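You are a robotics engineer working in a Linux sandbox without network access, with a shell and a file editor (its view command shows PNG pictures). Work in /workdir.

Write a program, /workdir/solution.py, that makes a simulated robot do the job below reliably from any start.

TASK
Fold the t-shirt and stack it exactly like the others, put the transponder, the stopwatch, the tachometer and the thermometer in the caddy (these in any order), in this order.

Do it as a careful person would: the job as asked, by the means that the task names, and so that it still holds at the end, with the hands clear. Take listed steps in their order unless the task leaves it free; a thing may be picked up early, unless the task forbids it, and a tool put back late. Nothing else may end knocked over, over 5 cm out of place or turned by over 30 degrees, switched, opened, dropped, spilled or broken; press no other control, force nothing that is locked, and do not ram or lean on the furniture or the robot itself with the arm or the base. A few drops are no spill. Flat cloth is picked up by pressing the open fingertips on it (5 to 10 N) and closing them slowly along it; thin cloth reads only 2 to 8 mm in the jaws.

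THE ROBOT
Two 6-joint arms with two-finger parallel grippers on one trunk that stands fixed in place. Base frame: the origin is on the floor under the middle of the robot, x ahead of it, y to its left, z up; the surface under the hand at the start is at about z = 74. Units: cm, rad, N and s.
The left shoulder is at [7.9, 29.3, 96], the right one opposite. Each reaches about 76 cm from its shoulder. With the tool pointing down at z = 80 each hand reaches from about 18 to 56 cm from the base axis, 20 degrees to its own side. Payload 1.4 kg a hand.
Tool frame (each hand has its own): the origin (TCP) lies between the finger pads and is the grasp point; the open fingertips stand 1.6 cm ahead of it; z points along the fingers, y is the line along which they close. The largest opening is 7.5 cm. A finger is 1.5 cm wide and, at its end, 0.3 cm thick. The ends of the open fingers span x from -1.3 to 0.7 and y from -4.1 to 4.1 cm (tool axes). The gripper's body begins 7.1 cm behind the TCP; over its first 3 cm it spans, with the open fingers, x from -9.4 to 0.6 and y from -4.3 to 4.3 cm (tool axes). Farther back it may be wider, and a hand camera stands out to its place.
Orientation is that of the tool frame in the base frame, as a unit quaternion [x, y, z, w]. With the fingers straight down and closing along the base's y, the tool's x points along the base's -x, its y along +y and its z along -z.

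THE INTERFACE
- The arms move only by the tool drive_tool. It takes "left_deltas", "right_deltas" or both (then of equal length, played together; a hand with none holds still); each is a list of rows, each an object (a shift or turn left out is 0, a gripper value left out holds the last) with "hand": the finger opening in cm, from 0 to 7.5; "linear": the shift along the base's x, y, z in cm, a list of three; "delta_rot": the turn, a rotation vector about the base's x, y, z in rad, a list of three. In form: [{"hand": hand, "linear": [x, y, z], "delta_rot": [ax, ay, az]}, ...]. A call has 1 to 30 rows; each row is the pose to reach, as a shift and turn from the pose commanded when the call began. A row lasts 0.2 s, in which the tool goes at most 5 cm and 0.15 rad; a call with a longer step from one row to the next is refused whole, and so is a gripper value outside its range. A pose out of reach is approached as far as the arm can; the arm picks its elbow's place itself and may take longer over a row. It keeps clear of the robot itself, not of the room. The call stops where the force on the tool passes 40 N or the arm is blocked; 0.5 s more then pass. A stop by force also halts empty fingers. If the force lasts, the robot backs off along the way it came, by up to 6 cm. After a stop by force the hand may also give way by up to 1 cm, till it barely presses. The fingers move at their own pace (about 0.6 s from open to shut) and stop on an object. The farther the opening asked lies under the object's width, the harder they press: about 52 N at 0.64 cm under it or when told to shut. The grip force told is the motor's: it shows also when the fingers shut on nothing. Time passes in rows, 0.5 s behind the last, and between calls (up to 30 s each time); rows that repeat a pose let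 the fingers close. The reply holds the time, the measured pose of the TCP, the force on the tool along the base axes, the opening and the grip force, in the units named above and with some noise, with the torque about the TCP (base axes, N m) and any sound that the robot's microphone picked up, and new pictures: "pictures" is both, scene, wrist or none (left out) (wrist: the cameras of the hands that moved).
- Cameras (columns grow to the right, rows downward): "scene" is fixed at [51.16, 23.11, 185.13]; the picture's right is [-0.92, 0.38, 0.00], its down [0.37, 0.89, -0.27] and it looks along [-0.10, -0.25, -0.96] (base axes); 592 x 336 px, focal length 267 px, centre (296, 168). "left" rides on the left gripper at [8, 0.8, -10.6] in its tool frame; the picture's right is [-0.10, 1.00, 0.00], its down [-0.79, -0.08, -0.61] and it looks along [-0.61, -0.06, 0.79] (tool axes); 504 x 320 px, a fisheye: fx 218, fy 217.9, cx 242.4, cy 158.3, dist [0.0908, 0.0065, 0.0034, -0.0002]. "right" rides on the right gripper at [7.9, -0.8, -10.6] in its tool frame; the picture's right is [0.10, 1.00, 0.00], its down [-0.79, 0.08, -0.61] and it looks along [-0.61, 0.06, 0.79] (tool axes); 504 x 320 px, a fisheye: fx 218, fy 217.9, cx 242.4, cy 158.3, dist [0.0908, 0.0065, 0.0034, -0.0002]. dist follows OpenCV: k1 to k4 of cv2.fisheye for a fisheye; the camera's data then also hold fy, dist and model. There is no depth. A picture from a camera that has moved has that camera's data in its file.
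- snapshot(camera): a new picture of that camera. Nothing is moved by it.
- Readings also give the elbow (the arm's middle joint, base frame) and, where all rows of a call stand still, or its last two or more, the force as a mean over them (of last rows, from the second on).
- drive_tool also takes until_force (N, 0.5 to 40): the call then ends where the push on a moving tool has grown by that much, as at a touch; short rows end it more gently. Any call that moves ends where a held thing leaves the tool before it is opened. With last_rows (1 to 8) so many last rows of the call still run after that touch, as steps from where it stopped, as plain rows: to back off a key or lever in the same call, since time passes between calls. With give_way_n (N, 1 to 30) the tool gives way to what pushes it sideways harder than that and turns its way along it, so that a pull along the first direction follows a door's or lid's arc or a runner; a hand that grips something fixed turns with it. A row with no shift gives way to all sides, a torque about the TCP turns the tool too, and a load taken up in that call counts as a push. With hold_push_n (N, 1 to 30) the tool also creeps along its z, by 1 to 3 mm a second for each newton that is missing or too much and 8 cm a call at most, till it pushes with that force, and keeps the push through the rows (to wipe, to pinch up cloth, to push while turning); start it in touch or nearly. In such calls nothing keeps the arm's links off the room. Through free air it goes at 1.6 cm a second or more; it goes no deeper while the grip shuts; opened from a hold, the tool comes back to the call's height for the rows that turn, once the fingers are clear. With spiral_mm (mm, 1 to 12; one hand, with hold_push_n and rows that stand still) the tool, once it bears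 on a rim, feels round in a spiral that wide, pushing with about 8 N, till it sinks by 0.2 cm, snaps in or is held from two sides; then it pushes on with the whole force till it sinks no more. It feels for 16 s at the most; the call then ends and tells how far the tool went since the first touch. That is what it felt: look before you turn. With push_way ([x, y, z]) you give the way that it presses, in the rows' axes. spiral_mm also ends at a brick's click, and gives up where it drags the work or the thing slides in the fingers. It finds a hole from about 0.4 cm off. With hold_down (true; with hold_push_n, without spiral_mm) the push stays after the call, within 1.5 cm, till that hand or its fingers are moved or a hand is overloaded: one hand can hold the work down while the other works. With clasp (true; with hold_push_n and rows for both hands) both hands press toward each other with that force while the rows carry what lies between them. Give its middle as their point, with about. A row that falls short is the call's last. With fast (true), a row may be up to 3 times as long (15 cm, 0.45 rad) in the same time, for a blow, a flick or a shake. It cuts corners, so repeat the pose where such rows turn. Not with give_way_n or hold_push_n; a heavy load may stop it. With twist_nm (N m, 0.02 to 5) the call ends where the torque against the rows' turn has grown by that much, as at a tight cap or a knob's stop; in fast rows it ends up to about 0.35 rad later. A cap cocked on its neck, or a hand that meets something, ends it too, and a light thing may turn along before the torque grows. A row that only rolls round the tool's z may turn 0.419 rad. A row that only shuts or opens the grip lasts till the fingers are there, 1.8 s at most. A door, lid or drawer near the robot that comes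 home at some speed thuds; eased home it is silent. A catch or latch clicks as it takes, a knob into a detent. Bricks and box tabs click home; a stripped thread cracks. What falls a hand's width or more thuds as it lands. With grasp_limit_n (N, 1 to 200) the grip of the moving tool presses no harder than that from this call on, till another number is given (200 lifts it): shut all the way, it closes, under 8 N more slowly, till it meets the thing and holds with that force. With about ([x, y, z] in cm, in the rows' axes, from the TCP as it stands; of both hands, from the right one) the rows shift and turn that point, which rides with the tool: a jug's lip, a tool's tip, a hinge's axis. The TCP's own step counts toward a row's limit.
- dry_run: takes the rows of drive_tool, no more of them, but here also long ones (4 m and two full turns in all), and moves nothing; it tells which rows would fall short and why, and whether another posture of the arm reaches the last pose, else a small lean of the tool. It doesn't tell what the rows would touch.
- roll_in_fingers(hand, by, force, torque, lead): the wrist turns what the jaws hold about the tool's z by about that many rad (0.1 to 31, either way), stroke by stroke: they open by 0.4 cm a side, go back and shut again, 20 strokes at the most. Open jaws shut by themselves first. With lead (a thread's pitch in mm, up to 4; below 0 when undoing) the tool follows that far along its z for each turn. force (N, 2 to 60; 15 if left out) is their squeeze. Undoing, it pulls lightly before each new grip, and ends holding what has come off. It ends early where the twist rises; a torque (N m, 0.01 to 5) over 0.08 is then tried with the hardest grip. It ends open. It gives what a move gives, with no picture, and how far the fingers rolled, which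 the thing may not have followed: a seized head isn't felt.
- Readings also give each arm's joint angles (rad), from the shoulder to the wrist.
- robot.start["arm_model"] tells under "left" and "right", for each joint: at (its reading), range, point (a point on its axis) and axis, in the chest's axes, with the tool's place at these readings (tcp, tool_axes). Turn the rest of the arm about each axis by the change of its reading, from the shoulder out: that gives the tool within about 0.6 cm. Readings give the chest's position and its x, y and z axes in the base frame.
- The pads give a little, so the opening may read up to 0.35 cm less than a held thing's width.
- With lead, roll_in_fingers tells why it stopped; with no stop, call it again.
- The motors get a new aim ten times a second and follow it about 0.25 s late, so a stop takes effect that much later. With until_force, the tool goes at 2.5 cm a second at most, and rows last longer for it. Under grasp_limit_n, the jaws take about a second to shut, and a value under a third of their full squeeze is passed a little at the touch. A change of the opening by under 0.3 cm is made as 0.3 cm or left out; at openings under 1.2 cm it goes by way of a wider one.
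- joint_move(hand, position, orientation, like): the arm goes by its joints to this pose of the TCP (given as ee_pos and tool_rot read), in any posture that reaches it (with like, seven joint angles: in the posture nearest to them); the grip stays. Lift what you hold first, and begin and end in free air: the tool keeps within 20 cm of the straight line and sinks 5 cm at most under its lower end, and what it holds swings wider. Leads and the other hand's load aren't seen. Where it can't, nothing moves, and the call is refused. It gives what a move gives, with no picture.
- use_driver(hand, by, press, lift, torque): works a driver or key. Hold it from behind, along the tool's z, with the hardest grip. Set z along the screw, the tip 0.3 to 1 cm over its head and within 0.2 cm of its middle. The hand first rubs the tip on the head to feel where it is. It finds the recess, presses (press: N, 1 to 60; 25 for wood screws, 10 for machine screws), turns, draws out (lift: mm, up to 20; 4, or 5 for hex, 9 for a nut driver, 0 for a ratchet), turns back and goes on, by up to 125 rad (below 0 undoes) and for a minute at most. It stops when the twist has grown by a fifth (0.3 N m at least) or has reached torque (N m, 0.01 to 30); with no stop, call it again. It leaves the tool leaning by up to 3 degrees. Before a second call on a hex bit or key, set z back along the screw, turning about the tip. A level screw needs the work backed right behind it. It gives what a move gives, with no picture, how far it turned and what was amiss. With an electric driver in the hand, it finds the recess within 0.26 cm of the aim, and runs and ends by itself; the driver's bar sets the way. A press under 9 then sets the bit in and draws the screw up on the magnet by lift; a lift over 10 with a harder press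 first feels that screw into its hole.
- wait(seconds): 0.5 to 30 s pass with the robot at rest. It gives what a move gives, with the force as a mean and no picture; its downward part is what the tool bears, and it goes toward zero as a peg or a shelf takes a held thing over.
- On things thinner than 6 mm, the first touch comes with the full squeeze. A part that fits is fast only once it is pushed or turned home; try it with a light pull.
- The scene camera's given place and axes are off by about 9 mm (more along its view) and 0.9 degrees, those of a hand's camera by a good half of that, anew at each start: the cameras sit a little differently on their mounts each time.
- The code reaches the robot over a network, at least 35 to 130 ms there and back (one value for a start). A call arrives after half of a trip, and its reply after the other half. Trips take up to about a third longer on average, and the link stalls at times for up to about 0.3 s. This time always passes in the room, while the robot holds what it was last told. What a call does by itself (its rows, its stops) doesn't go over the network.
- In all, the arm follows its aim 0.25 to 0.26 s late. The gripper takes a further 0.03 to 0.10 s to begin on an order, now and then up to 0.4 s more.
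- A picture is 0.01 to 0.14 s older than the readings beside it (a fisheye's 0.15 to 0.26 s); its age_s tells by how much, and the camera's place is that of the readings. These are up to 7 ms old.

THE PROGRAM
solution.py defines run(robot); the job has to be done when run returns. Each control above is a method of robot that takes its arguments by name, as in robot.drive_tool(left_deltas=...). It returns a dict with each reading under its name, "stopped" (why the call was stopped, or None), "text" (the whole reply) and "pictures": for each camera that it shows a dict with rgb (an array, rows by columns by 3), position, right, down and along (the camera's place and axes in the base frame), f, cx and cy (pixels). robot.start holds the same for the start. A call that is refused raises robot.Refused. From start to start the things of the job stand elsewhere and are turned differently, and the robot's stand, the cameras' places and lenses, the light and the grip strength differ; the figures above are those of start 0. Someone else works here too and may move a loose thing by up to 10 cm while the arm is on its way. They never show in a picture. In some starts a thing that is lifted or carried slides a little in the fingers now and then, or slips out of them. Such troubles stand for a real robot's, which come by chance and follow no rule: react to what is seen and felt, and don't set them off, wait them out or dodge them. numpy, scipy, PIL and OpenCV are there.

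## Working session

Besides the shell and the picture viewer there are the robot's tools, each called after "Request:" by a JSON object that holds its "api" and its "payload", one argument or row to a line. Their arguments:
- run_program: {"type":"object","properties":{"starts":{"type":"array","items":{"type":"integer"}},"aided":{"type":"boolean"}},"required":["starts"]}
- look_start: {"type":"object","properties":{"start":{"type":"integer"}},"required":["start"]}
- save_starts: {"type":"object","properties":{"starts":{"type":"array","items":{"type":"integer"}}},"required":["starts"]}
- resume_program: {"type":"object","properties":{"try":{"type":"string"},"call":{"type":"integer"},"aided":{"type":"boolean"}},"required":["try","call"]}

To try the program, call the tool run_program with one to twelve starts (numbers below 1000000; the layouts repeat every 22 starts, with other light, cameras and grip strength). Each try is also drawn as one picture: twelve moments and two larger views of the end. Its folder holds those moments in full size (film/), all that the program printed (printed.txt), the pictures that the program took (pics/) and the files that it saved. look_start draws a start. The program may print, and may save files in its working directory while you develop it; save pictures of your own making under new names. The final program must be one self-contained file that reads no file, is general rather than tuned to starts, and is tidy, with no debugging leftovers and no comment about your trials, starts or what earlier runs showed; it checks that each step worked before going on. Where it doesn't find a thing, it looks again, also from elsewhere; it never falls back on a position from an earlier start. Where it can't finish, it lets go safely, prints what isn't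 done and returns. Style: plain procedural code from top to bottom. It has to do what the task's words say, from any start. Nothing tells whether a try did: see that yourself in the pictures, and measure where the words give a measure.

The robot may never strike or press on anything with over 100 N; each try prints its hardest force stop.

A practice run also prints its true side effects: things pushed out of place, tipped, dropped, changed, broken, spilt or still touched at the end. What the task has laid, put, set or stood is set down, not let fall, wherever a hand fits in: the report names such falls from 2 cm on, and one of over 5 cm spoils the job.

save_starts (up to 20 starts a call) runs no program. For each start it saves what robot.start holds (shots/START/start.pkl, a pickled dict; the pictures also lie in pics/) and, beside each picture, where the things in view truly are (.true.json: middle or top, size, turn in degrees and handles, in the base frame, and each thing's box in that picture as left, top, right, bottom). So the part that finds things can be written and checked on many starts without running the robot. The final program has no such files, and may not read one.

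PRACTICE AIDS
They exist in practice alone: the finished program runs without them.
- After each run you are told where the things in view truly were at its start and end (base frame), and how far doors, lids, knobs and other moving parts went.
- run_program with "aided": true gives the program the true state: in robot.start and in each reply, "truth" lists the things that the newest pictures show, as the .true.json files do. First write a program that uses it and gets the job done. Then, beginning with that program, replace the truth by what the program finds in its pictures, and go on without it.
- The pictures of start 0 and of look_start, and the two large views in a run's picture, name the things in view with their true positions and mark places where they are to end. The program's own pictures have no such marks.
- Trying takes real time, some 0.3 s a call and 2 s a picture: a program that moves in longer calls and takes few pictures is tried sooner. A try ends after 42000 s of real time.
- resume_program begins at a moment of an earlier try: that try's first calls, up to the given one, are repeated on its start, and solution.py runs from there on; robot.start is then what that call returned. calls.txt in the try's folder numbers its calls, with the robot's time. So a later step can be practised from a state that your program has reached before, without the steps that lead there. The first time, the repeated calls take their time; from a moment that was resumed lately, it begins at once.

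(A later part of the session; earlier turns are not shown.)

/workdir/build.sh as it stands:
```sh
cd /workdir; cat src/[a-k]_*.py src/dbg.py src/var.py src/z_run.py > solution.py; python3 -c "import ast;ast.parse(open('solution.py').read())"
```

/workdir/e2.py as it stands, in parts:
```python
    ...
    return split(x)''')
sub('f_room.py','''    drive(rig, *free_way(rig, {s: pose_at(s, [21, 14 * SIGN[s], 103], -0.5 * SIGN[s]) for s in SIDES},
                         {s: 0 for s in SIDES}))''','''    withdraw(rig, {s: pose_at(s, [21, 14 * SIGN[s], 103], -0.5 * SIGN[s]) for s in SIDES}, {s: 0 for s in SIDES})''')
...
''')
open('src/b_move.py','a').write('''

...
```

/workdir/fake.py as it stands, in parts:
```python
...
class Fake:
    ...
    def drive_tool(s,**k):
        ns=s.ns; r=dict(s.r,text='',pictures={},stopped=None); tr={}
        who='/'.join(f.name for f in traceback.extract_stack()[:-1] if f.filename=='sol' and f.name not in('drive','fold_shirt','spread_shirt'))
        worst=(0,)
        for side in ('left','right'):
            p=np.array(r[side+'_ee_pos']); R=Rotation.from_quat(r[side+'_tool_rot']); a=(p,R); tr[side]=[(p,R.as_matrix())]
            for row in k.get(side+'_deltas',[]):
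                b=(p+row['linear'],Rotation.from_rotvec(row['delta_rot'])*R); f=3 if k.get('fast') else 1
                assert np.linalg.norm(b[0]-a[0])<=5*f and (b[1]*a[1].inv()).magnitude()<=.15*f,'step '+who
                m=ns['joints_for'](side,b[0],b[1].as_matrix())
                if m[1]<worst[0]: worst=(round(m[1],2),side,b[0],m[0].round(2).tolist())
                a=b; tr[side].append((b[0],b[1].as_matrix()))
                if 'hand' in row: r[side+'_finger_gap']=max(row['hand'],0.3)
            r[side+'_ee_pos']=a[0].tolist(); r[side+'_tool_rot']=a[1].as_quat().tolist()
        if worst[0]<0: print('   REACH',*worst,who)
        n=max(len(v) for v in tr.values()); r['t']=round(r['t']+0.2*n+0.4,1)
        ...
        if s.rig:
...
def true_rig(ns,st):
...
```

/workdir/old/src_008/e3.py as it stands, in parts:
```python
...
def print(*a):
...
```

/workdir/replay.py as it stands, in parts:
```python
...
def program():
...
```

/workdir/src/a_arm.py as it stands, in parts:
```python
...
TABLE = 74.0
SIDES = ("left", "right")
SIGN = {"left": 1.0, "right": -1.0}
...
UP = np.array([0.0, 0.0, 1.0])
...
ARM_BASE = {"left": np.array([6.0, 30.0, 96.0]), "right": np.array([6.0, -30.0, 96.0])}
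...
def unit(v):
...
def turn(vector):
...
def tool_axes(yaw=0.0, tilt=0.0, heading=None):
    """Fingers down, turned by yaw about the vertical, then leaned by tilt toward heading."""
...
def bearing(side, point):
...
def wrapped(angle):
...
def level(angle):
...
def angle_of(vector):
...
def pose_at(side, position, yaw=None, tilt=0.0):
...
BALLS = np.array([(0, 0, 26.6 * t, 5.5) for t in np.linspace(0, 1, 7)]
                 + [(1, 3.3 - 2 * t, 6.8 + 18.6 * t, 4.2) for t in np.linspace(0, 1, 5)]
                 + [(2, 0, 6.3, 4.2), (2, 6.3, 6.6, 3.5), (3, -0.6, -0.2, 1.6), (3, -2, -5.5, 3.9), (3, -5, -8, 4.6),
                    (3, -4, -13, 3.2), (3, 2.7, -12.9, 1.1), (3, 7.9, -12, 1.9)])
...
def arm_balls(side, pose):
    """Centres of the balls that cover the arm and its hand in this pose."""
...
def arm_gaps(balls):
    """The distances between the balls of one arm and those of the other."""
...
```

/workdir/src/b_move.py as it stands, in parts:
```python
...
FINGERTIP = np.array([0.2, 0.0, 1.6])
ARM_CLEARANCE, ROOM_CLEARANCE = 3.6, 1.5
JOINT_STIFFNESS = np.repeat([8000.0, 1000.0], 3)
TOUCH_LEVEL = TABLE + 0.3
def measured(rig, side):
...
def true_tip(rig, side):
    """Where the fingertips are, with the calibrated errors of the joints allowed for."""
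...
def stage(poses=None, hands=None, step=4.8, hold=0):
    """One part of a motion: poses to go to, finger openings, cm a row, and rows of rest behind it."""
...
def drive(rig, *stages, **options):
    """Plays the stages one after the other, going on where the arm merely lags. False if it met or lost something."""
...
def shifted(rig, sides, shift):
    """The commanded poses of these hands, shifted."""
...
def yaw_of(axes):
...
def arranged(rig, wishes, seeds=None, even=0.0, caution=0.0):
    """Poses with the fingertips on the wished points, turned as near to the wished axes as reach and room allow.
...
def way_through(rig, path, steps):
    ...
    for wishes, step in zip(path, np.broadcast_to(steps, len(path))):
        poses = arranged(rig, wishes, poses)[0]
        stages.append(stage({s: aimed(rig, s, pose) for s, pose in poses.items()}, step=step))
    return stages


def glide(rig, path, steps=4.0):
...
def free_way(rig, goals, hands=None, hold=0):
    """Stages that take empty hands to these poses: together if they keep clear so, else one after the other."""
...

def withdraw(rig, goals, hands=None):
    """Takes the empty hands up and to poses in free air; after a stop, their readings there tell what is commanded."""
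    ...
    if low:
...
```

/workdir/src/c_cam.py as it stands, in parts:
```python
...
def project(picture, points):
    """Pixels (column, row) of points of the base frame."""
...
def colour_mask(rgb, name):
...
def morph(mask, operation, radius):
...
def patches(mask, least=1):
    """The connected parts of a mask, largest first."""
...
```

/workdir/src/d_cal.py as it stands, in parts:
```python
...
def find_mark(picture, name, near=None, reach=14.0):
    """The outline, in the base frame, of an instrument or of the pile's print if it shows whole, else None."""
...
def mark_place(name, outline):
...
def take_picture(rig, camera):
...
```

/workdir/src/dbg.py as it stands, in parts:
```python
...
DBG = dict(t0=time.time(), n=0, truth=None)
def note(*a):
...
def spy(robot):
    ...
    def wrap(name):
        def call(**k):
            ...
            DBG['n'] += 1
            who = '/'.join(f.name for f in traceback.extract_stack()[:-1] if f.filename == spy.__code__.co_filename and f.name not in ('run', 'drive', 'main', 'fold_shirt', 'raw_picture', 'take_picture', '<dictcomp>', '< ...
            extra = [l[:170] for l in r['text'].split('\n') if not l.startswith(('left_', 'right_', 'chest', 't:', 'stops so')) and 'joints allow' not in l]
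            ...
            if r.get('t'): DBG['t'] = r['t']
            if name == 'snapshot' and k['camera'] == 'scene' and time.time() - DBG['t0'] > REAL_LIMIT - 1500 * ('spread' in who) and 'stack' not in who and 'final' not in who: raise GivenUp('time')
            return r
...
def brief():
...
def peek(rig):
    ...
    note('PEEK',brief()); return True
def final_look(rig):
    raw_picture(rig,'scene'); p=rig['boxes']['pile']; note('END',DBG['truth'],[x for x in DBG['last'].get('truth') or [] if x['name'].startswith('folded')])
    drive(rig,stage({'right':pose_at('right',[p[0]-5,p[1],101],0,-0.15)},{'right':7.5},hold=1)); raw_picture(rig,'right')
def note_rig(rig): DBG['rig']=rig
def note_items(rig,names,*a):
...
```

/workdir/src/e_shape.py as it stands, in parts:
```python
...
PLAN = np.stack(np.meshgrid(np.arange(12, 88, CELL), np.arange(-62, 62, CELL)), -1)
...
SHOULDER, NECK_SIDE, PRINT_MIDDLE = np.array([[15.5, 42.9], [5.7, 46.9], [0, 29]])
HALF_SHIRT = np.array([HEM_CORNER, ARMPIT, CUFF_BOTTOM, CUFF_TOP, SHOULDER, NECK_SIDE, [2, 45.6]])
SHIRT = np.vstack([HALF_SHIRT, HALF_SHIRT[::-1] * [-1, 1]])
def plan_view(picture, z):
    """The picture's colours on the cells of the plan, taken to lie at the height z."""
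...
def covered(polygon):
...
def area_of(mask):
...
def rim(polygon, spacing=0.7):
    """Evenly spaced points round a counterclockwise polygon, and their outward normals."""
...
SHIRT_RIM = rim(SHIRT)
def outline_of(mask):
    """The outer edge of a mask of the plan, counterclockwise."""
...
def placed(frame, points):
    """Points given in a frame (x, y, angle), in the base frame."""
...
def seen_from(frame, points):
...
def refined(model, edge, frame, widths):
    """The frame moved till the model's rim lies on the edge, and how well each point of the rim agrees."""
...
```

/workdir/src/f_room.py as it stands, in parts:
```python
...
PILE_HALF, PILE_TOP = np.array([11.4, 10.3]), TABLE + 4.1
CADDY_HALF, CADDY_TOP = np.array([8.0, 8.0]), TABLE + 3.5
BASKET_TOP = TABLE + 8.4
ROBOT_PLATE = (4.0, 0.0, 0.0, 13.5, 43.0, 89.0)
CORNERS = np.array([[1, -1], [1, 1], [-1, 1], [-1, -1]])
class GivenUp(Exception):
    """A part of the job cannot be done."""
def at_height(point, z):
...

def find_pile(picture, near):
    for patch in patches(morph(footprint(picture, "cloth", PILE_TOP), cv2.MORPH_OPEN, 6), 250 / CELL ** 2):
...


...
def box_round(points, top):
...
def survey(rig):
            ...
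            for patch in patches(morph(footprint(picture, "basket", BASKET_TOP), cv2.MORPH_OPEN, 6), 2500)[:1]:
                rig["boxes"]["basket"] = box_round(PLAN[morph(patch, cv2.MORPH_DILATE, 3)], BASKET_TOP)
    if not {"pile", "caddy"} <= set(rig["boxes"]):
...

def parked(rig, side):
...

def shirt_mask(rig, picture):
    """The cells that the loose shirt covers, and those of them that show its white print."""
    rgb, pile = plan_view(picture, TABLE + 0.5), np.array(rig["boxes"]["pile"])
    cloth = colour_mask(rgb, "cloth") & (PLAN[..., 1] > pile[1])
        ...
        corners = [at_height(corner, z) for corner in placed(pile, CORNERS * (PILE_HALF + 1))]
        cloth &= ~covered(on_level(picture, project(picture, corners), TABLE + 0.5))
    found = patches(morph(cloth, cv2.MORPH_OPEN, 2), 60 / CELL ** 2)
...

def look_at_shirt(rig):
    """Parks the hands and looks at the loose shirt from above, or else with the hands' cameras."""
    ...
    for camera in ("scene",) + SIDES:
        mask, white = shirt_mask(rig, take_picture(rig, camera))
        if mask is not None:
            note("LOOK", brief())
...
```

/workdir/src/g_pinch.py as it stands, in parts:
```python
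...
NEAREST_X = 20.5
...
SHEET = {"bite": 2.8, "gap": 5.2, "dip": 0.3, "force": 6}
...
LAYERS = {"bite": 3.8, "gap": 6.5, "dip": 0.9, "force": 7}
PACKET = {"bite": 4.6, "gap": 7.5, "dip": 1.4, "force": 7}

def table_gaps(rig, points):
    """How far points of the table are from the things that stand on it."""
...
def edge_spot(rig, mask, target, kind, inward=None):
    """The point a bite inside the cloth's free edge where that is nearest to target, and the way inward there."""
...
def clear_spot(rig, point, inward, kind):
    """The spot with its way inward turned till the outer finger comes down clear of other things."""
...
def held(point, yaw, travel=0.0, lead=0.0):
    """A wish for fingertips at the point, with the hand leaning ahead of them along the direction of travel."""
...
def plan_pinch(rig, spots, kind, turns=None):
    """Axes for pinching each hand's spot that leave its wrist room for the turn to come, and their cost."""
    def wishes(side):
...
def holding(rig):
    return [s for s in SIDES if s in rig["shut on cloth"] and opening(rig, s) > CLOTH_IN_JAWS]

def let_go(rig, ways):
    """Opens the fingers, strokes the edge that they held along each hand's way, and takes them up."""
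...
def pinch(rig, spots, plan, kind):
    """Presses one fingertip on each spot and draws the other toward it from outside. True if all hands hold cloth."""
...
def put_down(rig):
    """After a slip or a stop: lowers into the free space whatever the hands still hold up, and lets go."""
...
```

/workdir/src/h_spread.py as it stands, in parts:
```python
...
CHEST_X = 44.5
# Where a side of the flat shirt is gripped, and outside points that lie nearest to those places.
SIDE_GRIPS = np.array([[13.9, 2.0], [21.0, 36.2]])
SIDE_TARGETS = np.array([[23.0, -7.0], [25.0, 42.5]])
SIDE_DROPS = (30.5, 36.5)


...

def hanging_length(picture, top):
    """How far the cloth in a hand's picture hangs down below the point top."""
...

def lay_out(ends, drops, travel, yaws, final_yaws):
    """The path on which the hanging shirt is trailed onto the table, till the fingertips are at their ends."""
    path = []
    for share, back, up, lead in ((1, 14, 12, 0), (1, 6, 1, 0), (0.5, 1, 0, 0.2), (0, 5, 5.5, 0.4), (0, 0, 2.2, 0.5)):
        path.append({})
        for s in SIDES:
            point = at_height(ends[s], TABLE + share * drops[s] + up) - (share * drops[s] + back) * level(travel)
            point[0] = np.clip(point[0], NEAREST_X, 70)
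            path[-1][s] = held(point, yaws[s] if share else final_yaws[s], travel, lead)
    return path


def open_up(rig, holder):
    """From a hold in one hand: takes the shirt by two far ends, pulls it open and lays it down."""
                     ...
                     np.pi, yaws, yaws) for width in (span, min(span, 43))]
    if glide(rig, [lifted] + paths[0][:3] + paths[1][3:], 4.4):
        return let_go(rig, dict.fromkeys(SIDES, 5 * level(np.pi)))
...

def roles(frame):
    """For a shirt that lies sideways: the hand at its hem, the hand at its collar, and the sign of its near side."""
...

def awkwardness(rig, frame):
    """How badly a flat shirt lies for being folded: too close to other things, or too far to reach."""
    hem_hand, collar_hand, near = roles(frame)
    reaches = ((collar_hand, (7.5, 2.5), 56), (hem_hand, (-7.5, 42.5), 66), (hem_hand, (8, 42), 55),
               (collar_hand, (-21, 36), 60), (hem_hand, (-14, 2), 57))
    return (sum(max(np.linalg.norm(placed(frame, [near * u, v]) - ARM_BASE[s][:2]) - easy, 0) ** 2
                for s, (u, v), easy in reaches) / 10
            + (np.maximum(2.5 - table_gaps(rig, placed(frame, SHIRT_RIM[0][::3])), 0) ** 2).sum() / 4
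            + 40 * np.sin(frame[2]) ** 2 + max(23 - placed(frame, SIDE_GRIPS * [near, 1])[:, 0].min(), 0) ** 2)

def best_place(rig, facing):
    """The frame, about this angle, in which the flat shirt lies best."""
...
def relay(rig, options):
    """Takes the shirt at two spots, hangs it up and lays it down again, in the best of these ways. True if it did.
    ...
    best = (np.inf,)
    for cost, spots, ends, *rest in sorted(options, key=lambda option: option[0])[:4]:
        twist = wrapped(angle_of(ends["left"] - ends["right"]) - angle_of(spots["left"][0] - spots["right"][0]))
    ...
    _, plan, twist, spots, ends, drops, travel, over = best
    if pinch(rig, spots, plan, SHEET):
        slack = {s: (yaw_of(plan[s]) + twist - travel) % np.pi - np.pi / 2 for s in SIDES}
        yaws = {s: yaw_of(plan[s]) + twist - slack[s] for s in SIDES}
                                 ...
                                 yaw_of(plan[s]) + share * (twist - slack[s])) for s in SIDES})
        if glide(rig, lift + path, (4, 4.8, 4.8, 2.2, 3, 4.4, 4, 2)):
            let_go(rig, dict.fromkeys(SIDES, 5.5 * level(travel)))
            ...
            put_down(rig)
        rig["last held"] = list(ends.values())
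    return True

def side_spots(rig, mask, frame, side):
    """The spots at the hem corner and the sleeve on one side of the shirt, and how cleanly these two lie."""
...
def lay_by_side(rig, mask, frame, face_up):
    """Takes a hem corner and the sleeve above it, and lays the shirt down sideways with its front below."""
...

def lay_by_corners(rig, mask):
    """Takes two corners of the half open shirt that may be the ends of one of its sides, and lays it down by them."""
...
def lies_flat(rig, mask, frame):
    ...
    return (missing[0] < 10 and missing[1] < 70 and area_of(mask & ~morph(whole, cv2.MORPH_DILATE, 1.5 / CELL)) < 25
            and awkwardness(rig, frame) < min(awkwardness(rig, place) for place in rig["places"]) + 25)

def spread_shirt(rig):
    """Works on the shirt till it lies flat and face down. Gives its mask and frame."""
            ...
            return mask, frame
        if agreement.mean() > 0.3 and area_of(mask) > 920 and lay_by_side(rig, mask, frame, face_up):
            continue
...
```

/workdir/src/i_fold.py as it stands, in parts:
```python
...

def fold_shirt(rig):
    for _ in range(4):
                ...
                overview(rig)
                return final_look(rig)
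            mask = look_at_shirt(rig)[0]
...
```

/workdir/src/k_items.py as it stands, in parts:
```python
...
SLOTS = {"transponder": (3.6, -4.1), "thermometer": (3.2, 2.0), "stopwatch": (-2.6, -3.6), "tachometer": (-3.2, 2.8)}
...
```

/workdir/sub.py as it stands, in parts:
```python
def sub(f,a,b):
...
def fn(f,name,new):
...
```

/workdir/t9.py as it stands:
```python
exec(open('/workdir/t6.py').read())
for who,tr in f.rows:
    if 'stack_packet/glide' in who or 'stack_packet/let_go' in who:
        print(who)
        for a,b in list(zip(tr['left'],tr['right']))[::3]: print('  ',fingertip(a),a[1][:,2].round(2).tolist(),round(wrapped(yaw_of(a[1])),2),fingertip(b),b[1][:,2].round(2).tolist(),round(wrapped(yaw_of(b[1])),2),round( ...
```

```bash
cd /workdir && cat sub.py && python - <<'E'
from sub import *
import re
# ---- spreading
sub('h_spread.py','''# Where a side of the flat shirt is gripped, and outside points that lie nearest to those places.
SIDE_GRIPS = np.array([[13.9, 2.0], [21.0, 36.2]])
SIDE_TARGETS = np.array([[23.0, -7.0], [25.0, 42.5]])
SIDE_DROPS = (30.5, 36.5)
''','''# Where the flat shirt is gripped, and an outside point that lies nearest to that place.
HEM_GRIP = np.array([[13.9, 2.0], [23.0, -7.0]])
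SLEEVE_GRIP = np.array([[21.0, 36.2], [25.0, 42.5]])
CUFF_GRIP = np.array([[22.5, 35.2], [26.5, 41.5]])
''')
fn('h_spread.py','lay_out','''def lay_out(ends, drops, travel, yaws, final_yaws):
    """The path on which the hanging shirt is trailed onto the table, till the fingertips are at their ends."""
    path, spare = [], min(15, 53 - max(drops.values()))
    for share, back, up, lead in ((1, 12, spare, 0), (1, 9, spare - 4, 0), (1, 2.5, 1, 0), (0.5, 0.5, 0, 0.2),
                                  (0, 5, 5.5, 0.45), (0, 0, 2.2, 0.6)):
        path.append({})
        for s in SIDES:
            point = at_height(ends[s], TABLE + share * drops[s] + up) - (share * drops[s] + back) * level(travel)
            point[0] = np.clip(point[0], NEAREST_X, 67 + back / 3)
            path[-1][s] = held(point, yaws[s] if share else final_yaws[s], travel, lead)
    return path
''')
sub('h_spread.py','paths[0][:3] + paths[1][3:]','paths[0][1:4] + paths[1][4:]')
s=open('src/h_spread.py').read()
a=s.index('def roles('); b=s.index('def best_place(')
s=s[:a]+'''def awkwardness(rig, frame):
    """How badly a flat shirt lies that lies sideways: too close to other things, askew, or too near the robot."""
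    points = placed(frame, SHIRT_RIM[0][::3])
    return ((np.maximum(2 - table_gaps(rig, points), 0) ** 2).sum() / 4 + 40 * np.sin(frame[2]) ** 2
            + max(abs(placed(frame, [0, 36])[0] - CHEST_X) - 1.5, 0) ** 2)


'''+s[b:]
a=s.index('def side_spots('); b=s.index('def lay_by_corners(')
s=s[:a]+'''def grip_on(rig, mask, frame, grip, side):
    """The spot for a grip on one side of the shirt, its place on the flat shirt, and the doubt that it lies cleanly."""
    place, target = grip * [side, 1]
    part = np.linalg.norm(SHIRT_RIM[0] - place, axis=1) < 12
    local, weight = refined([a[part] for a in SHIRT_RIM], rim(outline_of(mask)), frame, (3, 2, 1.5, 1, 1))
    spot = edge_spot(rig, mask, placed(local if weight.mean() > 0.7 else frame, target), SHEET)
    clean = weight.mean() - 0.04 * np.linalg.norm(spot[0][:2] - placed(frame, place))
    return (spot, place + np.clip(seen_from(local if clean > 0.68 else frame, spot[0]) - place, -5, 5),
            np.clip((0.8 - clean) / 0.25, 0, 4))


def lay_by_edge(rig, mask, frame, face_up):
    """Takes two neighbouring corners of the shirt and lays it nearer to lying face down with its collar to the right."""
    def add(cost, left, right, goal, mirror, drop):
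        grips = dict(zip(SIDES, (left, right)))
        places = {s: grips[s][1] * [mirror, 1] for s in SIDES}
        options.append((cost, {s: grips[s][0] for s in SIDES}, {s: placed(goal, places[s]) for s in SIDES},
                        {s: drop(*places[s]) for s in SIDES}, np.pi + wrapped(4 * goal[2]) / 4, mirror < 0))

    hems, sleeves = ({side: grip_on(rig, mask, frame, grip, side) for side in (1, -1)} for grip in (HEM_GRIP, SLEEVE_GRIP))
    note("CLEAN", {side: (round(hems[side][2], 1), round(sleeves[side][2], 1)) for side in (1, -1)})
    options, lost = [], {side: 2 * max(hems[side][2] - 1.5, 0) for side in (1, -1)}
    for side in (1, -1):
        hem, sleeve, doubt = hems[side], sleeves[side], hems[side][2] + 0.2 * sleeves[side][2]
        again = 0.15 * sum(np.linalg.norm(hem[0][0][:2] - last) < 7 for last in rig["last held"])
        add((1 + 0.4 * doubt if face_up == (side > 0) else min(2 * doubt, 1.6 + 0.4 * doubt)) + lost[side] + again,
            hem, sleeve, rig["places"][1], side, lambda u, v: 16.5 + abs(u))
        add(5 + 0.4 * doubt + lost[side] + again, sleeve, hem, rig["places"][0], -side, lambda u, v: 16.5 + abs(u))
        add(3 + 0.4 * (hems[1][2] + hems[-1][2]) + sum(lost.values()), hems[-side], hem,
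            np.array([22.5, rig["middle"], -np.pi / 2]), side, lambda u, v: 45 - v)
        add(3.6 + 0.5 * (sleeves[1][2] + sleeves[-1][2]), sleeve, sleeves[-side],
            np.array([64, rig["middle"], np.pi / 2]), side, lambda u, v: v)
    return relay(rig, options)


'''+s[b:]
open('src/h_spread.py','w').write(s)
sub('h_spread.py','sorted(options, key=lambda option: option[0])[:4]:','sorted(options, key=lambda option: option[0])[:8]:')
sub('h_spread.py','''    if pinch(rig, spots, plan, SHEET):
        slack''','''    line = ends["left"] - ends["right"]
    excess = np.clip(np.linalg.norm(line) - np.linalg.norm(spots["left"][0] - spots["right"][0]) - 1, 0, 3) + 0.7
    ends = {s: ends[s] - SIGN[s] * excess / 2 * unit(line) for s in SIDES}
    note("RELAY", ends, {s: round(d, 1) for s, d in drops.items()}, over)
    if pinch(rig, spots, plan, SHEET):
        slack''')
sub('h_spread.py','(4, 4.8, 4.8, 2.2, 3, 4.4, 4, 2)','(4, 4.8, 4.8, 3, 3.5, 4.4, 4.4, 4, 2)')
sub('h_spread.py','''        rig["last held"] = list(ends.values())''','''        rig["last held"] = ([] if over else rig["last held"]) + 2 * list(ends.values())''')
sub('h_spread.py','''            and awkwardness(rig, frame) < min(awkwardness(rig, place) for place in rig["places"]) + 25)''','''            and np.cos(frame[2]) < 0 and awkwardness(rig, frame) < awkwardness(rig, rig["places"][1]) + 20
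            and max(grip_on(rig, mask, frame, HEM_GRIP, side)[2] for side in (1, -1)) < 0.6)''')
sub('h_spread.py','''if agreement.mean() > 0.3 and area_of(mask) > 920 and lay_by_side(rig, mask, frame, face_up):''','''if (agreement.mean() > 0.3 and area_of(mask) > 920 or area_of(mask) > 1200) and lay_by_edge(rig, mask, frame, face_up):''')
# ---- room
sub('f_room.py','BASKET_TOP = TABLE + 8.4','BASKET_TOP = TABLE + 8.5')
sub('f_room.py','box_round(PLAN[morph(patch, cv2.MORPH_DILATE, 3)], BASKET_TOP)','box_round(PLAN[morph(patch, cv2.MORPH_DILATE, 7)], BASKET_TOP + 2)')
sub('f_room.py','''        mask, white = shirt_mask(rig, take_picture(rig, camera))
''','''        picture = take_picture(rig, camera)
        pile = find_pile(picture, np.array(rig["boxes"]["pile"]))
        if pile and np.linalg.norm(np.subtract(pile, rig["boxes"]["pile"])[:2]) > 2.5:
            note("PILE MOVED", pile)
        mask, white = shirt_mask(rig, picture)
''')
# ---- moving
sub('b_move.py','''        poses = arranged(rig, wishes, poses)[0]
        stages''','''        beyond = {s: max(np.linalg.norm(wishes[s][0] - ARM_BASE[s]) - FULL_REACH, 0) for s in wishes}
        poses = arranged(rig, {s: (point - beyond[s] * unit(point - ARM_BASE[s]), axes)
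                               for s, (point, axes) in wishes.items()}, poses)[0]
        stages''')
sub('b_move.py','ARM_CLEARANCE, ROOM_CLEARANCE = 3.6, 1.5','FULL_REACH, ARM_CLEARANCE, ROOM_CLEARANCE = 77.0, 3.6, 1.5')
fn('b_move.py','withdraw','''def part_hands(rig):
    """Moves the hands straight up and apart, one after the other."""
    balls = {s: arm_balls(s, measured(rig, s)) for s in SIDES}
    left, right = divmod(arm_gaps(balls).argmin(), len(BALLS))
    for s in SIDES:
        way = SIGN[s] * unit(balls["left"][left] - balls["right"][right]) + UP
        rig["reply"] = rig["robot"].drive_tool(**{s + "_deltas": [{"linear": (k * way).tolist()} for k in (1, 2, 3, 4)]})
        rig["aim"][s], rig["aim unsure"] = measured(rig, s), True


def withdraw(rig, goals, hands=None):
    """Takes the empty hands up and to poses in free air; after a stop, their readings there tell what is commanded."""
    for _ in range(3):
        low = [s for s in goals if measured(rig, s)[0][2] < TABLE + 9]
        if low:
            drive(rig, stage(shifted(rig, low, 9 * UP), step=2.5))
        if drive(rig, *free_way(rig, goals, hands)):
            if rig.pop("aim unsure", False):
                rig["aim"] = {s: measured(rig, s) for s in SIDES}
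            return
        part_hands(rig)
''')
sub('g_pinch.py','PACKET = {"bite": 4.6, "gap": 7.5, "dip": 1.4, "force": 7}','PACKET = {"bite": 3.8, "gap": 6.8, "dip": 1.6, "force": 7}')
open('src/i_fold.py','w').write('''

# ---------------------------------------------------------------- folding the shirt

HEM_HALF, SHOULDER_HALF = 8.5, 11.0
STRIP_HALF = np.array([[HEM_HALF + 0.4, 0], [10.6, 24], [SHOULDER_HALF, 44.6], NECK_SIDE, [2, 45.6]])
STRIP = np.vstack([STRIP_HALF, STRIP_HALF[::-1] * [-1, 1]])
NEAR, FAR = 1, -1


def fold_over(rig, spots, ends, kind, landing):
    """Pinches the spots and carries them over on arcs to their ends. True if nothing slipped."""
    def mirrored(yaw):
        return -2 * ((yaw - travel) % np.pi - np.pi / 2)

    ways = {s: at_height(ends[s], TOUCH_LEVEL) - spots[s][0] for s in spots}
    travel = angle_of(sum(ways.values()))
    plan, cost = plan_pinch(rig, spots, kind, {s: mirrored(spots[s][1] + np.pi / 2) for s in spots})
    note("FOLD", {s: w[:2] for s, w in ways.items()}, "cost", round(cost, 2))
    if cost > 5 or not pinch(rig, spots, plan, kind):
        return False
    path = [{s: held(spots[s][0] + (1 - np.cos(np.pi * t)) / 2 * way
                     + (0.41 * np.sin(np.pi * t) * np.linalg.norm(way) + landing * np.sqrt(t)) * UP,
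                     yaw_of(plan[s]) + t * mirrored(yaw_of(plan[s])), travel, 0.8 * t) for s, way in ways.items()}
            for t in np.linspace(0, 1, 7)[1:]]
    done = glide(rig, path, (3, 4, 4, 4, 4, 2.5))
    note("LANDED", {s: true_tip(rig, s) - path[-1][s][0] for s in spots})
    let_go(rig, dict.fromkeys(spots, 5.5 * level(travel) - UP))
    return done


def trued(mask, frame, shape):
    """The frame of this shape refitted so that it runs from the middle of the hem to the middle of the neck."""
    model, edge, ends = rim(shape), rim(outline_of(mask)), []
    for v, part in ((0, model[0][:, 1] < 14), (NECK_SIDE[1], model[0][:, 1] > 38)):
        ends.append(placed(refined([a[part] for a in model], edge, frame, (2, 1.5, 1, 1))[0], [0, v]))
    return frame_between(*ends)


def frame_between(foot, neck):
    """The frame of a shirt with its neck there and its middle line through foot."""
    angle = angle_of(neck - foot) - np.pi / 2
    return np.append(neck - placed([0, 0, angle], [0, NECK_SIDE[1]]), angle)


def fold_side(rig, mask, frame, side):
    """Folds onto the back as much of one side, at the hem and at the sleeve, as still lies outside its crease."""
    travel, spots, ends = frame[2] + np.pi * (side > 0), {}, {}
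    (hem, _), place, _ = grip_on(rig, mask, frame, HEM_GRIP, side)
    (sleeve, _), _, _ = grip_on(rig, mask, frame, CUFF_GRIP, side)
    reach = half_width(mask, frame, side)
    if reach[:3].max() > HEM_HALF + 3:
        spots["left"] = clear_spot(rig, hem + 0.5 * level(travel - 0.8 * side), travel, SHEET)
        flap = min(side * place[0], side * seen_from(frame, hem)[0] + 1) - HEM_HALF
        ends["left"] = spots["left"][0] + max(2 * flap - 1.4, 5) * level(travel)
    if reach[3:].max() > SHOULDER_HALF + 2:
        spots["right"] = clear_spot(rig, sleeve, travel + 0.6 * side, SHEET)
        flap = side * seen_from(frame, sleeve)[0] - SHOULDER_HALF
        ends["right"] = sleeve + max(1.8 * flap + 0.6, 4) * level(travel) + level(frame[2] + np.pi / 2)
    return fold_over(rig, spots, ends, SHEET, 1.8 + 0.3 * side)


def half_width(mask, frame, side):
    """How far the cloth reaches to one side of the frame's middle line, in bands from the hem to the shoulders."""
    u, v = seen_from(frame, outline_of(mask)).T
    return np.array([np.max(side * u[np.abs(v - band) < 3], initial=0) for band in (4, 10, 16, 22, 28, 34, 40)])


def fold_sides(rig, mask, frame):
    """Folds both sides in. Gives the mask of the strip, or None if a side has not come to lie on the back."""
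    for side in (FAR, NEAR):
        for attempt in range(4):
            reach = half_width(mask, frame, side)
            note("HALF", side, reach)
            if reach[:3].max() <= HEM_HALF + 3 and reach[3:].max() <= SHOULDER_HALF + 2:
                break
            if attempt == 3:
                return None
            fold_side(rig, mask, frame, side)
            mask = look_at_shirt(rig, 1.5)[0]
    return mask


def fold_hem(rig, mask, frame):
    """Takes the strip by its two corners at the hem and folds it up onto the shoulders."""
    spots, ends = {}, {}
    for s, side in (("right", NEAR), ("left", FAR)):
        points = seen_from(frame, outline_of(mask)) * [side, -1]
        tip = points[points.sum(1).argmax()]
        corner = points[np.linalg.norm(points - tip, axis=1) < 5].max(0)
        corner -= (corner.sum() - tip.sum()) / 2 + LAYERS["bite"] / np.sqrt(2)
        u, v = side * max(corner[0], 5.5), -corner[1]
        spots[s] = clear_spot(rig, placed(frame, [u, v]), frame[2] + angle_of([-side, 1]), LAYERS)
        ends[s] = placed(frame, [u + 0.4 * side, 45.3 - v])
    return fold_over(rig, spots, ends, LAYERS, 2.8)


def fold_packet(rig, mask, frame):
    """Folds the flat shirt into a packet. Gives its mask and frame, or None if it has not come out right."""
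    frame = trued(mask, frame, SHIRT)
    mask = fold_sides(rig, mask, frame)
    if mask is None:
        return None
    frame = trued(mask, frame, STRIP)
    for _ in range(3):
        fold_hem(rig, mask, frame)
        mask = look_at_shirt(rig, 2)[0]
        width, length = np.ptp(np.percentile(seen_from(frame, outline_of(mask)), [4, 96], axis=0), axis=0)
        note("PACKET", round(width, 1), round(length, 1))
        if length < 42:
            break
    return (mask, frame) if 18.5 < width < 25 and 20 < length < 26 else None


# ---------------------------------------------------------------- stacking the shirt

PILE_EDGES = np.array([12.2, 10.75])


def stack_packet(rig, mask, frame):
    """Takes the packet at its crease, lets it hang, and trails it onto the pile with its front up. True if it did."""
    pile, outline = np.array(rig["boxes"]["pile"]), outline_of(mask)
    u, v = seen_from(frame, outline).T
    frame = frame_between(*placed(frame, [[np.percentile(u[v < v.min() + 9], [4, 96]).mean(), 24], [0, NECK_SIDE[1]]]))
    u, v = seen_from(frame, outline).T
    crease = {s: np.min(v[np.abs(u - GRIP_HALF * SIGN[s]) < 1.5], initial=40) for s in SIDES}
    line = np.mean(list(crease.values()))
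    spots = {s: clear_spot(rig, placed(frame, [GRIP_HALF * SIGN[s], crease[s] + PACKET["bite"] * np.cos(SKEW)]),
                           frame[2] + np.pi / 2 + SKEW * SIGN[s], PACKET) for s in SIDES}
    length, twist = np.percentile(v, 98) - line, wrapped(pile[2] + np.pi / 2 - frame[2])
    plan, cost = plan_pinch(rig, spots, PACKET, {s: twist - bearing(s, pile) + bearing(s, spots[s][0]) for s in SIDES})
    note("STACK length", round(length, 1), "width", np.percentile(u, [8, 92]), "cost", round(cost, 2), crease)
    if cost > 5 or not (pinch(rig, spots, plan, PACKET) or pinch(rig, spots, plan, PACKET)):
        return False
    across = {s: seen_from(frame, true_tip(rig, s))[0] + 0.3 * SIGN[s] for s in SIDES}
    leans = {s: np.arcsin(plan[s][:, 2] @ level(frame[2])) for s in SIDES}
    yaws = {s: frame[2] + np.pi * np.round((yaw_of(plan[s]) - frame[2]) / np.pi) for s in SIDES}

    def both(middle, z, share, lying, lead=0.0):
        heading = frame[2] + share * twist
        return {s: (at_height(placed([*middle, heading], [across[s], lying * (crease[s] - line)]),
                              z - (1 - abs(lying)) * (crease[s] - line)),
                    turn(lead * level(heading)) @ tool_axes(yaws[s] + share * twist, leans[s], heading)) for s in SIDES}

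    def over_pile(x, height, lying):
        return both(np.maximum(placed(pile, [x, 0]), [19.5, -np.inf]), PILE_TOP + height, 1, lying, 0.6 * lying)

    high, start, end = PILE_TOP + length + 2, PILE_EDGES[0] + 1.7, 1.7 - length / 2
    above = placed(frame, [0, line + 0.45 * length])
    beside = np.array([min(above[0], pile[0] + 8), max(above[1] - 4, pile[1] + 24)])
    carry = [both(placed(frame, [0, line + 4]), TABLE + 8, 0, 0.7, 0.2), both(above, high - 4, 0, 0),
             both((above + beside) / 2, high, 0.4, 0), both(beside, high, 0.8, 0), over_pile(8, length + 2, 0),
             over_pile(start, length + 0.5, 0)]
    lay = [over_pile(start, length - 3, 0), over_pile(start - 7, length - 6.5, -0.2), over_pile(end + 7, 8, -0.7),
           over_pile(end + 2, 4.5, -1), over_pile(end, 2.2, -1)]
    if not (glide(rig, carry, (3, 3.5, 3.5, 3.5, 3, 2)) and peek(rig) and glide(rig, lay, (1.5, 2, 2.5, 2, 1.2))):
        put_down(rig)
        return False
    note("LANDED", {s: true_tip(rig, s) - lay[-1][s][0] for s in spots}, across)
    peek(rig)
    let_go(rig, {s: 3 * level(pile[2] + angle_of([-1, SIGN[s]])) + UP for s in SIDES})
    return True


def lies_neatly(rig):
    """Whether nothing juts out beyond the pile, and the top shirt shows its print where the others do."""
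    pile, pictures, juts = np.array(rig["boxes"]["pile"]), [], []
    for side in (1, -1):
        above = at_height(placed(pile, [-2, side * PILE_EDGES[1]]), PILE_TOP + 23)
        withdraw(rig, {"left": parked(rig, "left"), "right": pose_at("right", above, pile[2], 0.1)}, {"right": 7.5})
        pictures.append(take_picture(rig, "right"))
    for picture, way in zip(pictures + [take_picture(rig, "scene")], np.array([[0, 1], [0, -1], [1, 0]])):
        cloth = colour_mask(plan_view(picture, PILE_TOP), "cloth") & covered(placed(pile, CORNERS * (PILE_EDGES + 7)))
        for patch in patches(morph(cloth, cv2.MORPH_OPEN, 2))[:1]:
            juts.append((seen_from(pile, outline_of(patch)) @ way).max() - PILE_EDGES @ np.abs(way))
    prints = [find_mark(picture, "print", pile) for picture in pictures]
    note("JUTS", np.array(juts))
    if any(outline is None for outline in prints):
        return False
    eyes = [picture["position"] for picture in pictures]
    lines = [mark_place("print", outline) - eye for outline, eye in zip(prints, eyes)]
    middle = eyes[0] + np.linalg.lstsq(np.column_stack([lines[0], -lines[1]]), eyes[1] - eyes[0])[0][0] * lines[0]
    off = seen_from(pile, middle) + [4.3, 0]
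    note("PRINT", off, round(middle[2] - PILE_TOP, 1))
    return max(juts, default=9) < 2 and abs(off[0]) < 3 and abs(off[1]) < 2 and middle[2] > PILE_TOP + 1


def take_off_pile(rig):
    """The right hand lifts the shirt off the pile again, and it is opened on the table. True if it got hold of it."""
    pile = np.array(rig["boxes"]["pile"])
    for place in ([6, -4], [0, 0], [0, 6], [-3, -6], [7, 5]):
        spots = {"right": (at_height(placed(pile, place), PILE_TOP + 0.6), pile[2] + np.pi / 2)}
        if pinch(rig, spots, plan_pinch(rig, spots, SHEET)[0], SHEET):
            drive(rig, stage({"right": pose_at("right", at_height(placed(pile, [6, 3]), PILE_TOP + 44))}, step=4))
            open_up(rig, "right")
            return True
    return False


def fold_shirt(rig):
    """Folds and stacks the shirt, and begins anew where that has not come out neatly."""
    for attempts_left in range(4, -1, -1):
        packet = fold_packet(rig, *spread_shirt(rig))
        if packet and stack_packet(rig, *packet):
            neat = lies_neatly(rig)
            final_look(rig, neat)
            if neat:
                return
            if attempts_left and not take_off_pile(rig):
                break
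    raise GivenUp("the shirt is not neatly folded on the pile")
''')
sub('f_room.py','def shirt_mask(rig, picture):','def shirt_mask(rig, picture, height=0.5):')
sub('f_room.py','plan_view(picture, TABLE + 0.5), np.array','plan_view(picture, TABLE + height), np.array')
sub('f_room.py','project(picture, corners), TABLE + 0.5)','project(picture, corners), TABLE + height)')
sub('f_room.py','def look_at_shirt(rig):','def look_at_shirt(rig, height=0.5):')
sub('f_room.py','mask, white = shirt_mask(rig, picture)','mask, white = shirt_mask(rig, picture, height)')
fn('dbg.py','final_look','''def final_look(rig,neat):
    note('END',neat,brief(),DBG['truth'] and DBG['truth']['corners'],[(x['centre'],x['yaw']) for x in DBG['last'].get('truth') or [] if x['name'].startswith('folded')])
''') if False else None
s=open('src/dbg.py').read(); a=s.index('def final_look'); b=s.index('def note_rig')
s=s[:a]+'''def final_look(rig,neat):
    note('END',neat,brief(),DBG['truth'] and DBG['truth']['corners'],[(x['centre'],x['yaw']) for x in DBG['last'].get('truth') or [] if x['name'].startswith('folded')])
'''+s[b:]
s=s.replace("REAL_LIMIT - 1500 * ('spread' in who) and 'stack' not in who and 'final' not in who","REAL_LIMIT - 2000 * ('spread' in who or 'open_up' in who) and 'stack' not in who and 'neatly' not in who")
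open('src/dbg.py','w').write(s)
open('src/var.py','w').write('''MODE='full'; REAL_LIMIT=8200
def variant(i):
    global GRIP_HALF,SKEW
    GRIP_HALF,SKEW=((6.3,0.0),(7.5,0.0))[i%2]
    note('VARIANT',i,GRIP_HALF,SKEW)
''')
E
cat > t6.py <<'E'
import sys,time; sys.path.insert(0,'/workdir')
import numpy as np,pickle
from fake import *
from replay import program
ns=program(); globals().update({k:v for k,v in ns.items() if not k.startswith('__')})
ns['JOINT_STIFFNESS']*=1e3
V='-v' in sys.argv
if V: ns['note']=print
ns['peek']=ns['final_look']=lambda *r:True
ns['hanging_length']=lambda p,t:48; ns['find_pile']=lambda *a:None
ns['take_picture']=lambda r,c:r['robot'].start['pictures']['scene']
def poly(fr,P): return covered(placed(fr,np.array(P,float)))
for st in map(int,[a for a in sys.argv[1:] if a!='-v']):
    f,rig=true_rig(ns,st); rng=np.random.default_rng(st); y=rig['middle']; [rig['boxes'].pop(n) for n in SLOTS if rig['boxes'][n][1]<y+29]; ns['variant'](st)
    P=rig['boxes']['pile']; rig['boxes']['basket']=(P[0]+31.5,P[1]+3,0,15.5,12,84.5)
    S=dict(mask=np.linalg.norm(PLAN-[44,y],axis=2)<11,white=np.zeros(PLAN.shape[:2],bool),n=0,k=0,seq=[])
    print('--',st,'middle',round(y,1))
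    def sm(rig,p,h=0):
        if rig['shut on cloth']:
            h=list(rig['shut on cloth'])[0]; return poly(np.array([47,y,0]),[[-6,-14*SIGN[h]],[6,-14*SIGN[h]],[6,20*SIGN[h]],[-6,20*SIGN[h]]]),None
        return S['mask'],S['white']
    def put(fr,up): S.update(fr=fr,up=up,mask=poly(fr,SHIRT),white=poly(fr,CORNERS*4+[0,29])&bool(up),n=0); S['seq'].append(f"{fr[2]:.1f}{'U' if up else ''}")
    def ou(rig,h):
        open_up(rig,h); a=rng.uniform(-.5,.5)+np.pi*rng.integers(2); put(np.r_[[44,y]-placed([0,0,a],[0,24]),a],rng.integers(2))
    def rl(rig,options):
        got=[]; ns['note']=lambda *a:(got.append(a),V and print(*a)); ok=relay(rig,options); ns['note']=print if V else lambda *a:0
        if not ok: print('   NO RELAY',S['fr']); return False
        _,ends,drops,over=[a for a in got if a[0]=='RELAY'][0]
        k=min(range(len(options)),key=lambda i:np.linalg.norm(options[i][2]['left']-ends['left'])+np.linalg.norm(options[i][2]['right']-ends['right']))%4
        put([rig['places'][1],rig['places'][0],np.array([22.5,y,-np.pi/2]),np.array([64,y,np.pi/2])][k],bool(S['up'])!=over); return True
    def fs(rig,m,fr,side):
        fold_side(rig,m,fr,side) or print('   NO SIDE'); S['n']+=1
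        S['mask']=poly(S['fr'],STRIP if S['n']>1 else np.vstack([STRIP_HALF*[side,1],HALF_SHIRT[::-1]*[-side,1]]))
    def fh(rig,m,fr):
        fold_hem(rig,m,fr) or print('   NO HEM'); P=STRIP.copy(); P[:,1]=np.maximum(P[:,1],23.5); S['mask']=poly(S['fr'],P)
    def ln(rig):
        lies_neatly(rig); S['k']+=1; return S['k']>1-st%2
    ns.update(shirt_mask=sm,open_up=ou,relay=rl,fold_side=fs,fold_hem=fh,lies_neatly=ln)
    t=time.time(); ns['fold_shirt'](rig); print('   sim',f.r['t'],'cpu',round(time.time()-t,1),*S['seq'])
E
sh build.sh; timeout 200 python t9.py -v 1 | cut -c1-230 | grep -v "LOOK\|FLAT\|HALF"
```

```text
def sub(f,a,b):
    f='/workdir/src/'+f; s=open(f).read(); assert s.count(a)==1,(f,s.count(a),a); open(f,'w').write(s.replace(a,b))
def fn(f,name,new):
    import re
    f='/workdir/src/'+f; s=open(f).read(); m=re.search(r'^def '+name+r'\(.*?(?=^\S|\Z)',s,re.S|re.M); assert m,name
    open(f,'w').write(s[:m.start()]+(new.strip('\n')+'\n\n\n' if new else '')+s[m.end():])
VARIANT 1 7.5 0.0
-- 1 middle -2.8
PLACES [([46.66, -23.11, 0.06], 0.6), ([40.19, 22.73, 3.26], 0.7)]
MATCH [53.35, -36.76, 0.62] agree 0.11 area 379.5625 white 0.0 False
PINCH {'right': (array([51.3, -5.1]), 2.86, [0.01, 0.25, -0.97], 1.28)}
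LENGTH 48 None
PINCH {'left': (array([47. ,  8.1]), -1.57, [-0.0, -0.07, -1.0], -0.0)}
MATCH [43.66, 21.26, 3.15] agree 0.98 area 1700.625 white 68.0625 True
CLEAN {1: (0.0, 0.0), -1: (0.0, 0.0)}
SIDE option 0.02 twist -0.31 travel 3.26 plan 0.22
RELAY {'left': array([26.6, 18.6]), 'right': array([ 23.6, -15.2])} {'left': 30.4, 'right': 37.6} True
PINCH {'left': (array([57.5, 19.4]), -2.32, [0.14, -0.18, -0.97], -0.72), 'right': (array([ 65.2, -14.6]), 2.17, [0.45, 0.22, -0.86], 0.37)}
MATCH [40.23, 22.73, 3.26] agree 0.99 area 1706.25 white 0.0 False
FOLD {'left': array([-9.3, -1.1]), 'right': array([-20.1,  -3.5])} cost 0.45
PINCH {'left': (array([54., 22.]), -3.02, [-0.06, -0.01, -1.0], -1.45), 'right': (array([66.4, -9.9]), -3.62, [0.45, 0.49, -0.75], 0.77)}
LANDED {'left': array([-0.,  0.,  0.]), 'right': array([-0.,  0.,  0.])}
FOLD {'left': array([9.3, 1.1]), 'right': array([20.6,  1.5])} cost 0.88
PINCH {'left': (array([27.1, 18.6]), 0.12, [0.06, 0.01, -1.0], -1.45), 'right': (array([ 22.6, -15.3]), 0.72, [-0.3, 0.37, -0.88], -0.8)}
LANDED {'left': array([-0.,  0.,  0.]), 'right': array([ 0., -0.,  0.])}
FOLD {'right': array([  4.4, -39.4]), 'left': array([  5.1, -39.1])} cost 0.15
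PINCH {'right': (array([34.2, 19.2]), -0.26, [0.2, 0.23, -0.95], 1.3), 'left': (array([46.7, 20.6]), -2.24, [0.06, -0.22, -0.97], -0.66)}
LANDED {'right': array([ 0., -0., -0.]), 'left': array([ 0., -0.,  0.])}
PACKET 22.0 23.1
STACK length 23.3 width [-10.9  10.9] cost 0.77 {'left': 23.486984814008515, 'right': 23.410052283580775}
PINCH {'left': (array([36. , -5.3]), -1.45, [0.19, -0.26, -0.95], 1.21), 'right': (array([50.8, -3.4]), -1.45, [0.25, -0.07, -0.96], 0.56)}
LANDED {'left': array([-0., -0., -0.]), 'right': array([ 0., -0.,  0.])} {'left': 7.801688500180604, 'right': -7.798437156171098}
JUTS [ 1.4 -2.4 -3.2]
PRINT [32.8 41.2] 143.4
   sim 130.8 cpu 7.1 3.2U 3.3
stack_packet/glide
   [36.  -5.3 74.3] [0.19, -0.26, -0.95] 1.21 [50.8 -3.4 74.3] [0.25, -0.07, -0.96] 0.56 3.6
   [35.8 -5.4 78.1] [0.26, -0.29, -0.92] 0.79 [51.  -3.5 78.1] [0.21, 0.02, -0.98] 0.53 3.9
   [35.7 -5.5 82. ] [0.33, -0.33, -0.89] 0.34 [51.2 -3.6 82. ] [0.17, 0.11, -0.98] 0.51 3.6
   [36.1 -8.7 90.7] [0.3, -0.34, -0.89] 0.33 [51.5 -6.8 90.7] [0.22, 0.23, -0.95] 0.44 3.7
   [ 36.5 -11.9  99.4] [0.26, -0.35, -0.9] 0.32 [ 52.  -10.   99.4] [0.28, 0.34, -0.9] 0.39 3.6
   [ 34.5  -9.7 102.4] [0.27, -0.29, -0.92] 0.03 [ 48.4 -15.3 102.4] [0.33, 0.11, -0.94] 0.04 4.0
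   [ 34.   -8.5 103.4] [0.22, -0.32, -0.92] -0.34 [ 44.7 -18.8 103.4] [0.3, -0.01, -0.95] -0.31 3.6
   [ 34.1  -7.9 103.4] [0.14, -0.4, -0.91] -0.76 [ 40.9 -21.4 103.4] [0.25, -0.06, -0.97] -0.66 3.5
   [ 34.8 -13.  103.3] [0.16, -0.54, -0.82] -1.04 [ 39.1 -27.8 103.4] [0.21, -0.14, -0.97] -0.95 2.9
   [ 35.7 -21.  103.3] [0.18, -0.7, -0.69] -1.25 [ 38.2 -36.1 103.4] [0.18, -0.15, -0.97] -1.12 3.6
   [ 36.2 -26.3 103.3] [0.21, -0.81, -0.55] -1.33 [ 37.6 -41.6 103.4] [0.13, -0.27, -0.95] -1.36 3.0
stack_packet/glide
   [ 36.2 -26.3 103.3] [0.21, -0.81, -0.55] -1.33 [ 37.6 -41.6 103.4] [0.13, -0.27, -0.95] -1.36 3.0
   [ 38.2 -31.5 103. ] [0.21, -0.89, -0.4] -1.4 [ 38.5 -47.1 103.1] [0.08, -0.31, -0.95] -1.53 4.2
   [ 42.7 -31.5 101.9] [0.25, -0.91, -0.34] -1.37 [ 42.9 -47.1 101.9] [0.1, -0.32, -0.94] -1.54 4.7
stack_packet/glide
   [ 42.7 -31.5 101.9] [0.25, -0.91, -0.34] -1.37 [ 42.9 -47.1 101.9] [0.1, -0.32, -0.94] -1.54 4.7
   [ 42.7 -31.5  98.4] [0.27, -0.88, -0.4] -1.33 [ 42.9 -47.1  98.4] [0.06, -0.26, -0.96] -1.49 4.8
   [ 37.4 -31.6  95.7] [0.25, -0.81, -0.53] -1.33 [ 37.7 -47.1  95.8] [0.06, -0.22, -0.97] -1.47 3.9
   [ 32.4 -31.6  91.9] [0.27, -0.72, -0.64] -1.34 [ 32.6 -47.2  92. ] [0.12, -0.1, -0.99] -1.46 3.8
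   [ 27.5 -31.7  87.5] [0.32, -0.61, -0.72] -1.37 [ 27.7 -47.3  87.6] [0.27, 0.0, -0.96] -1.47 3.8
   [ 23.8 -31.8  84.6] [0.11, -0.63, -0.77] -1.5 [ 24.1 -47.4  84.7] [0.43, -0.04, -0.9] -1.52 4.1
   [ 20.8 -31.8  82.6] [-0.24, -0.66, -0.71] -1.67 [ 21.  -47.4  82.6] [0.56, -0.17, -0.81] -1.55 6.1
   [ 19.4 -31.9  80.3] [-0.38, -0.67, -0.64] -1.58 [ 19.6 -47.5  80.3] [0.48, -0.02, -0.87] -1.68 8.8
stack_packet/let_go
   [ 19.4 -31.9  80.3] [-0.38, -0.67, -0.64] -1.58 [ 19.6 -47.5  80.3] [0.48, -0.02, -0.87] -1.68 8.8
   [ 19.4 -30.5  83.4] [-0.43, -0.66, -0.61] -1.59 [ 19.6 -48.9  82.3] [0.48, -0.02, -0.87] -1.68 9.5
   [ 21.5 -29.8  92.9] [-0.35, -0.72, -0.6] -1.58 [ 21.5 -49.6  91.3] [0.48, -0.02, -0.87] -1.68 9.1
```

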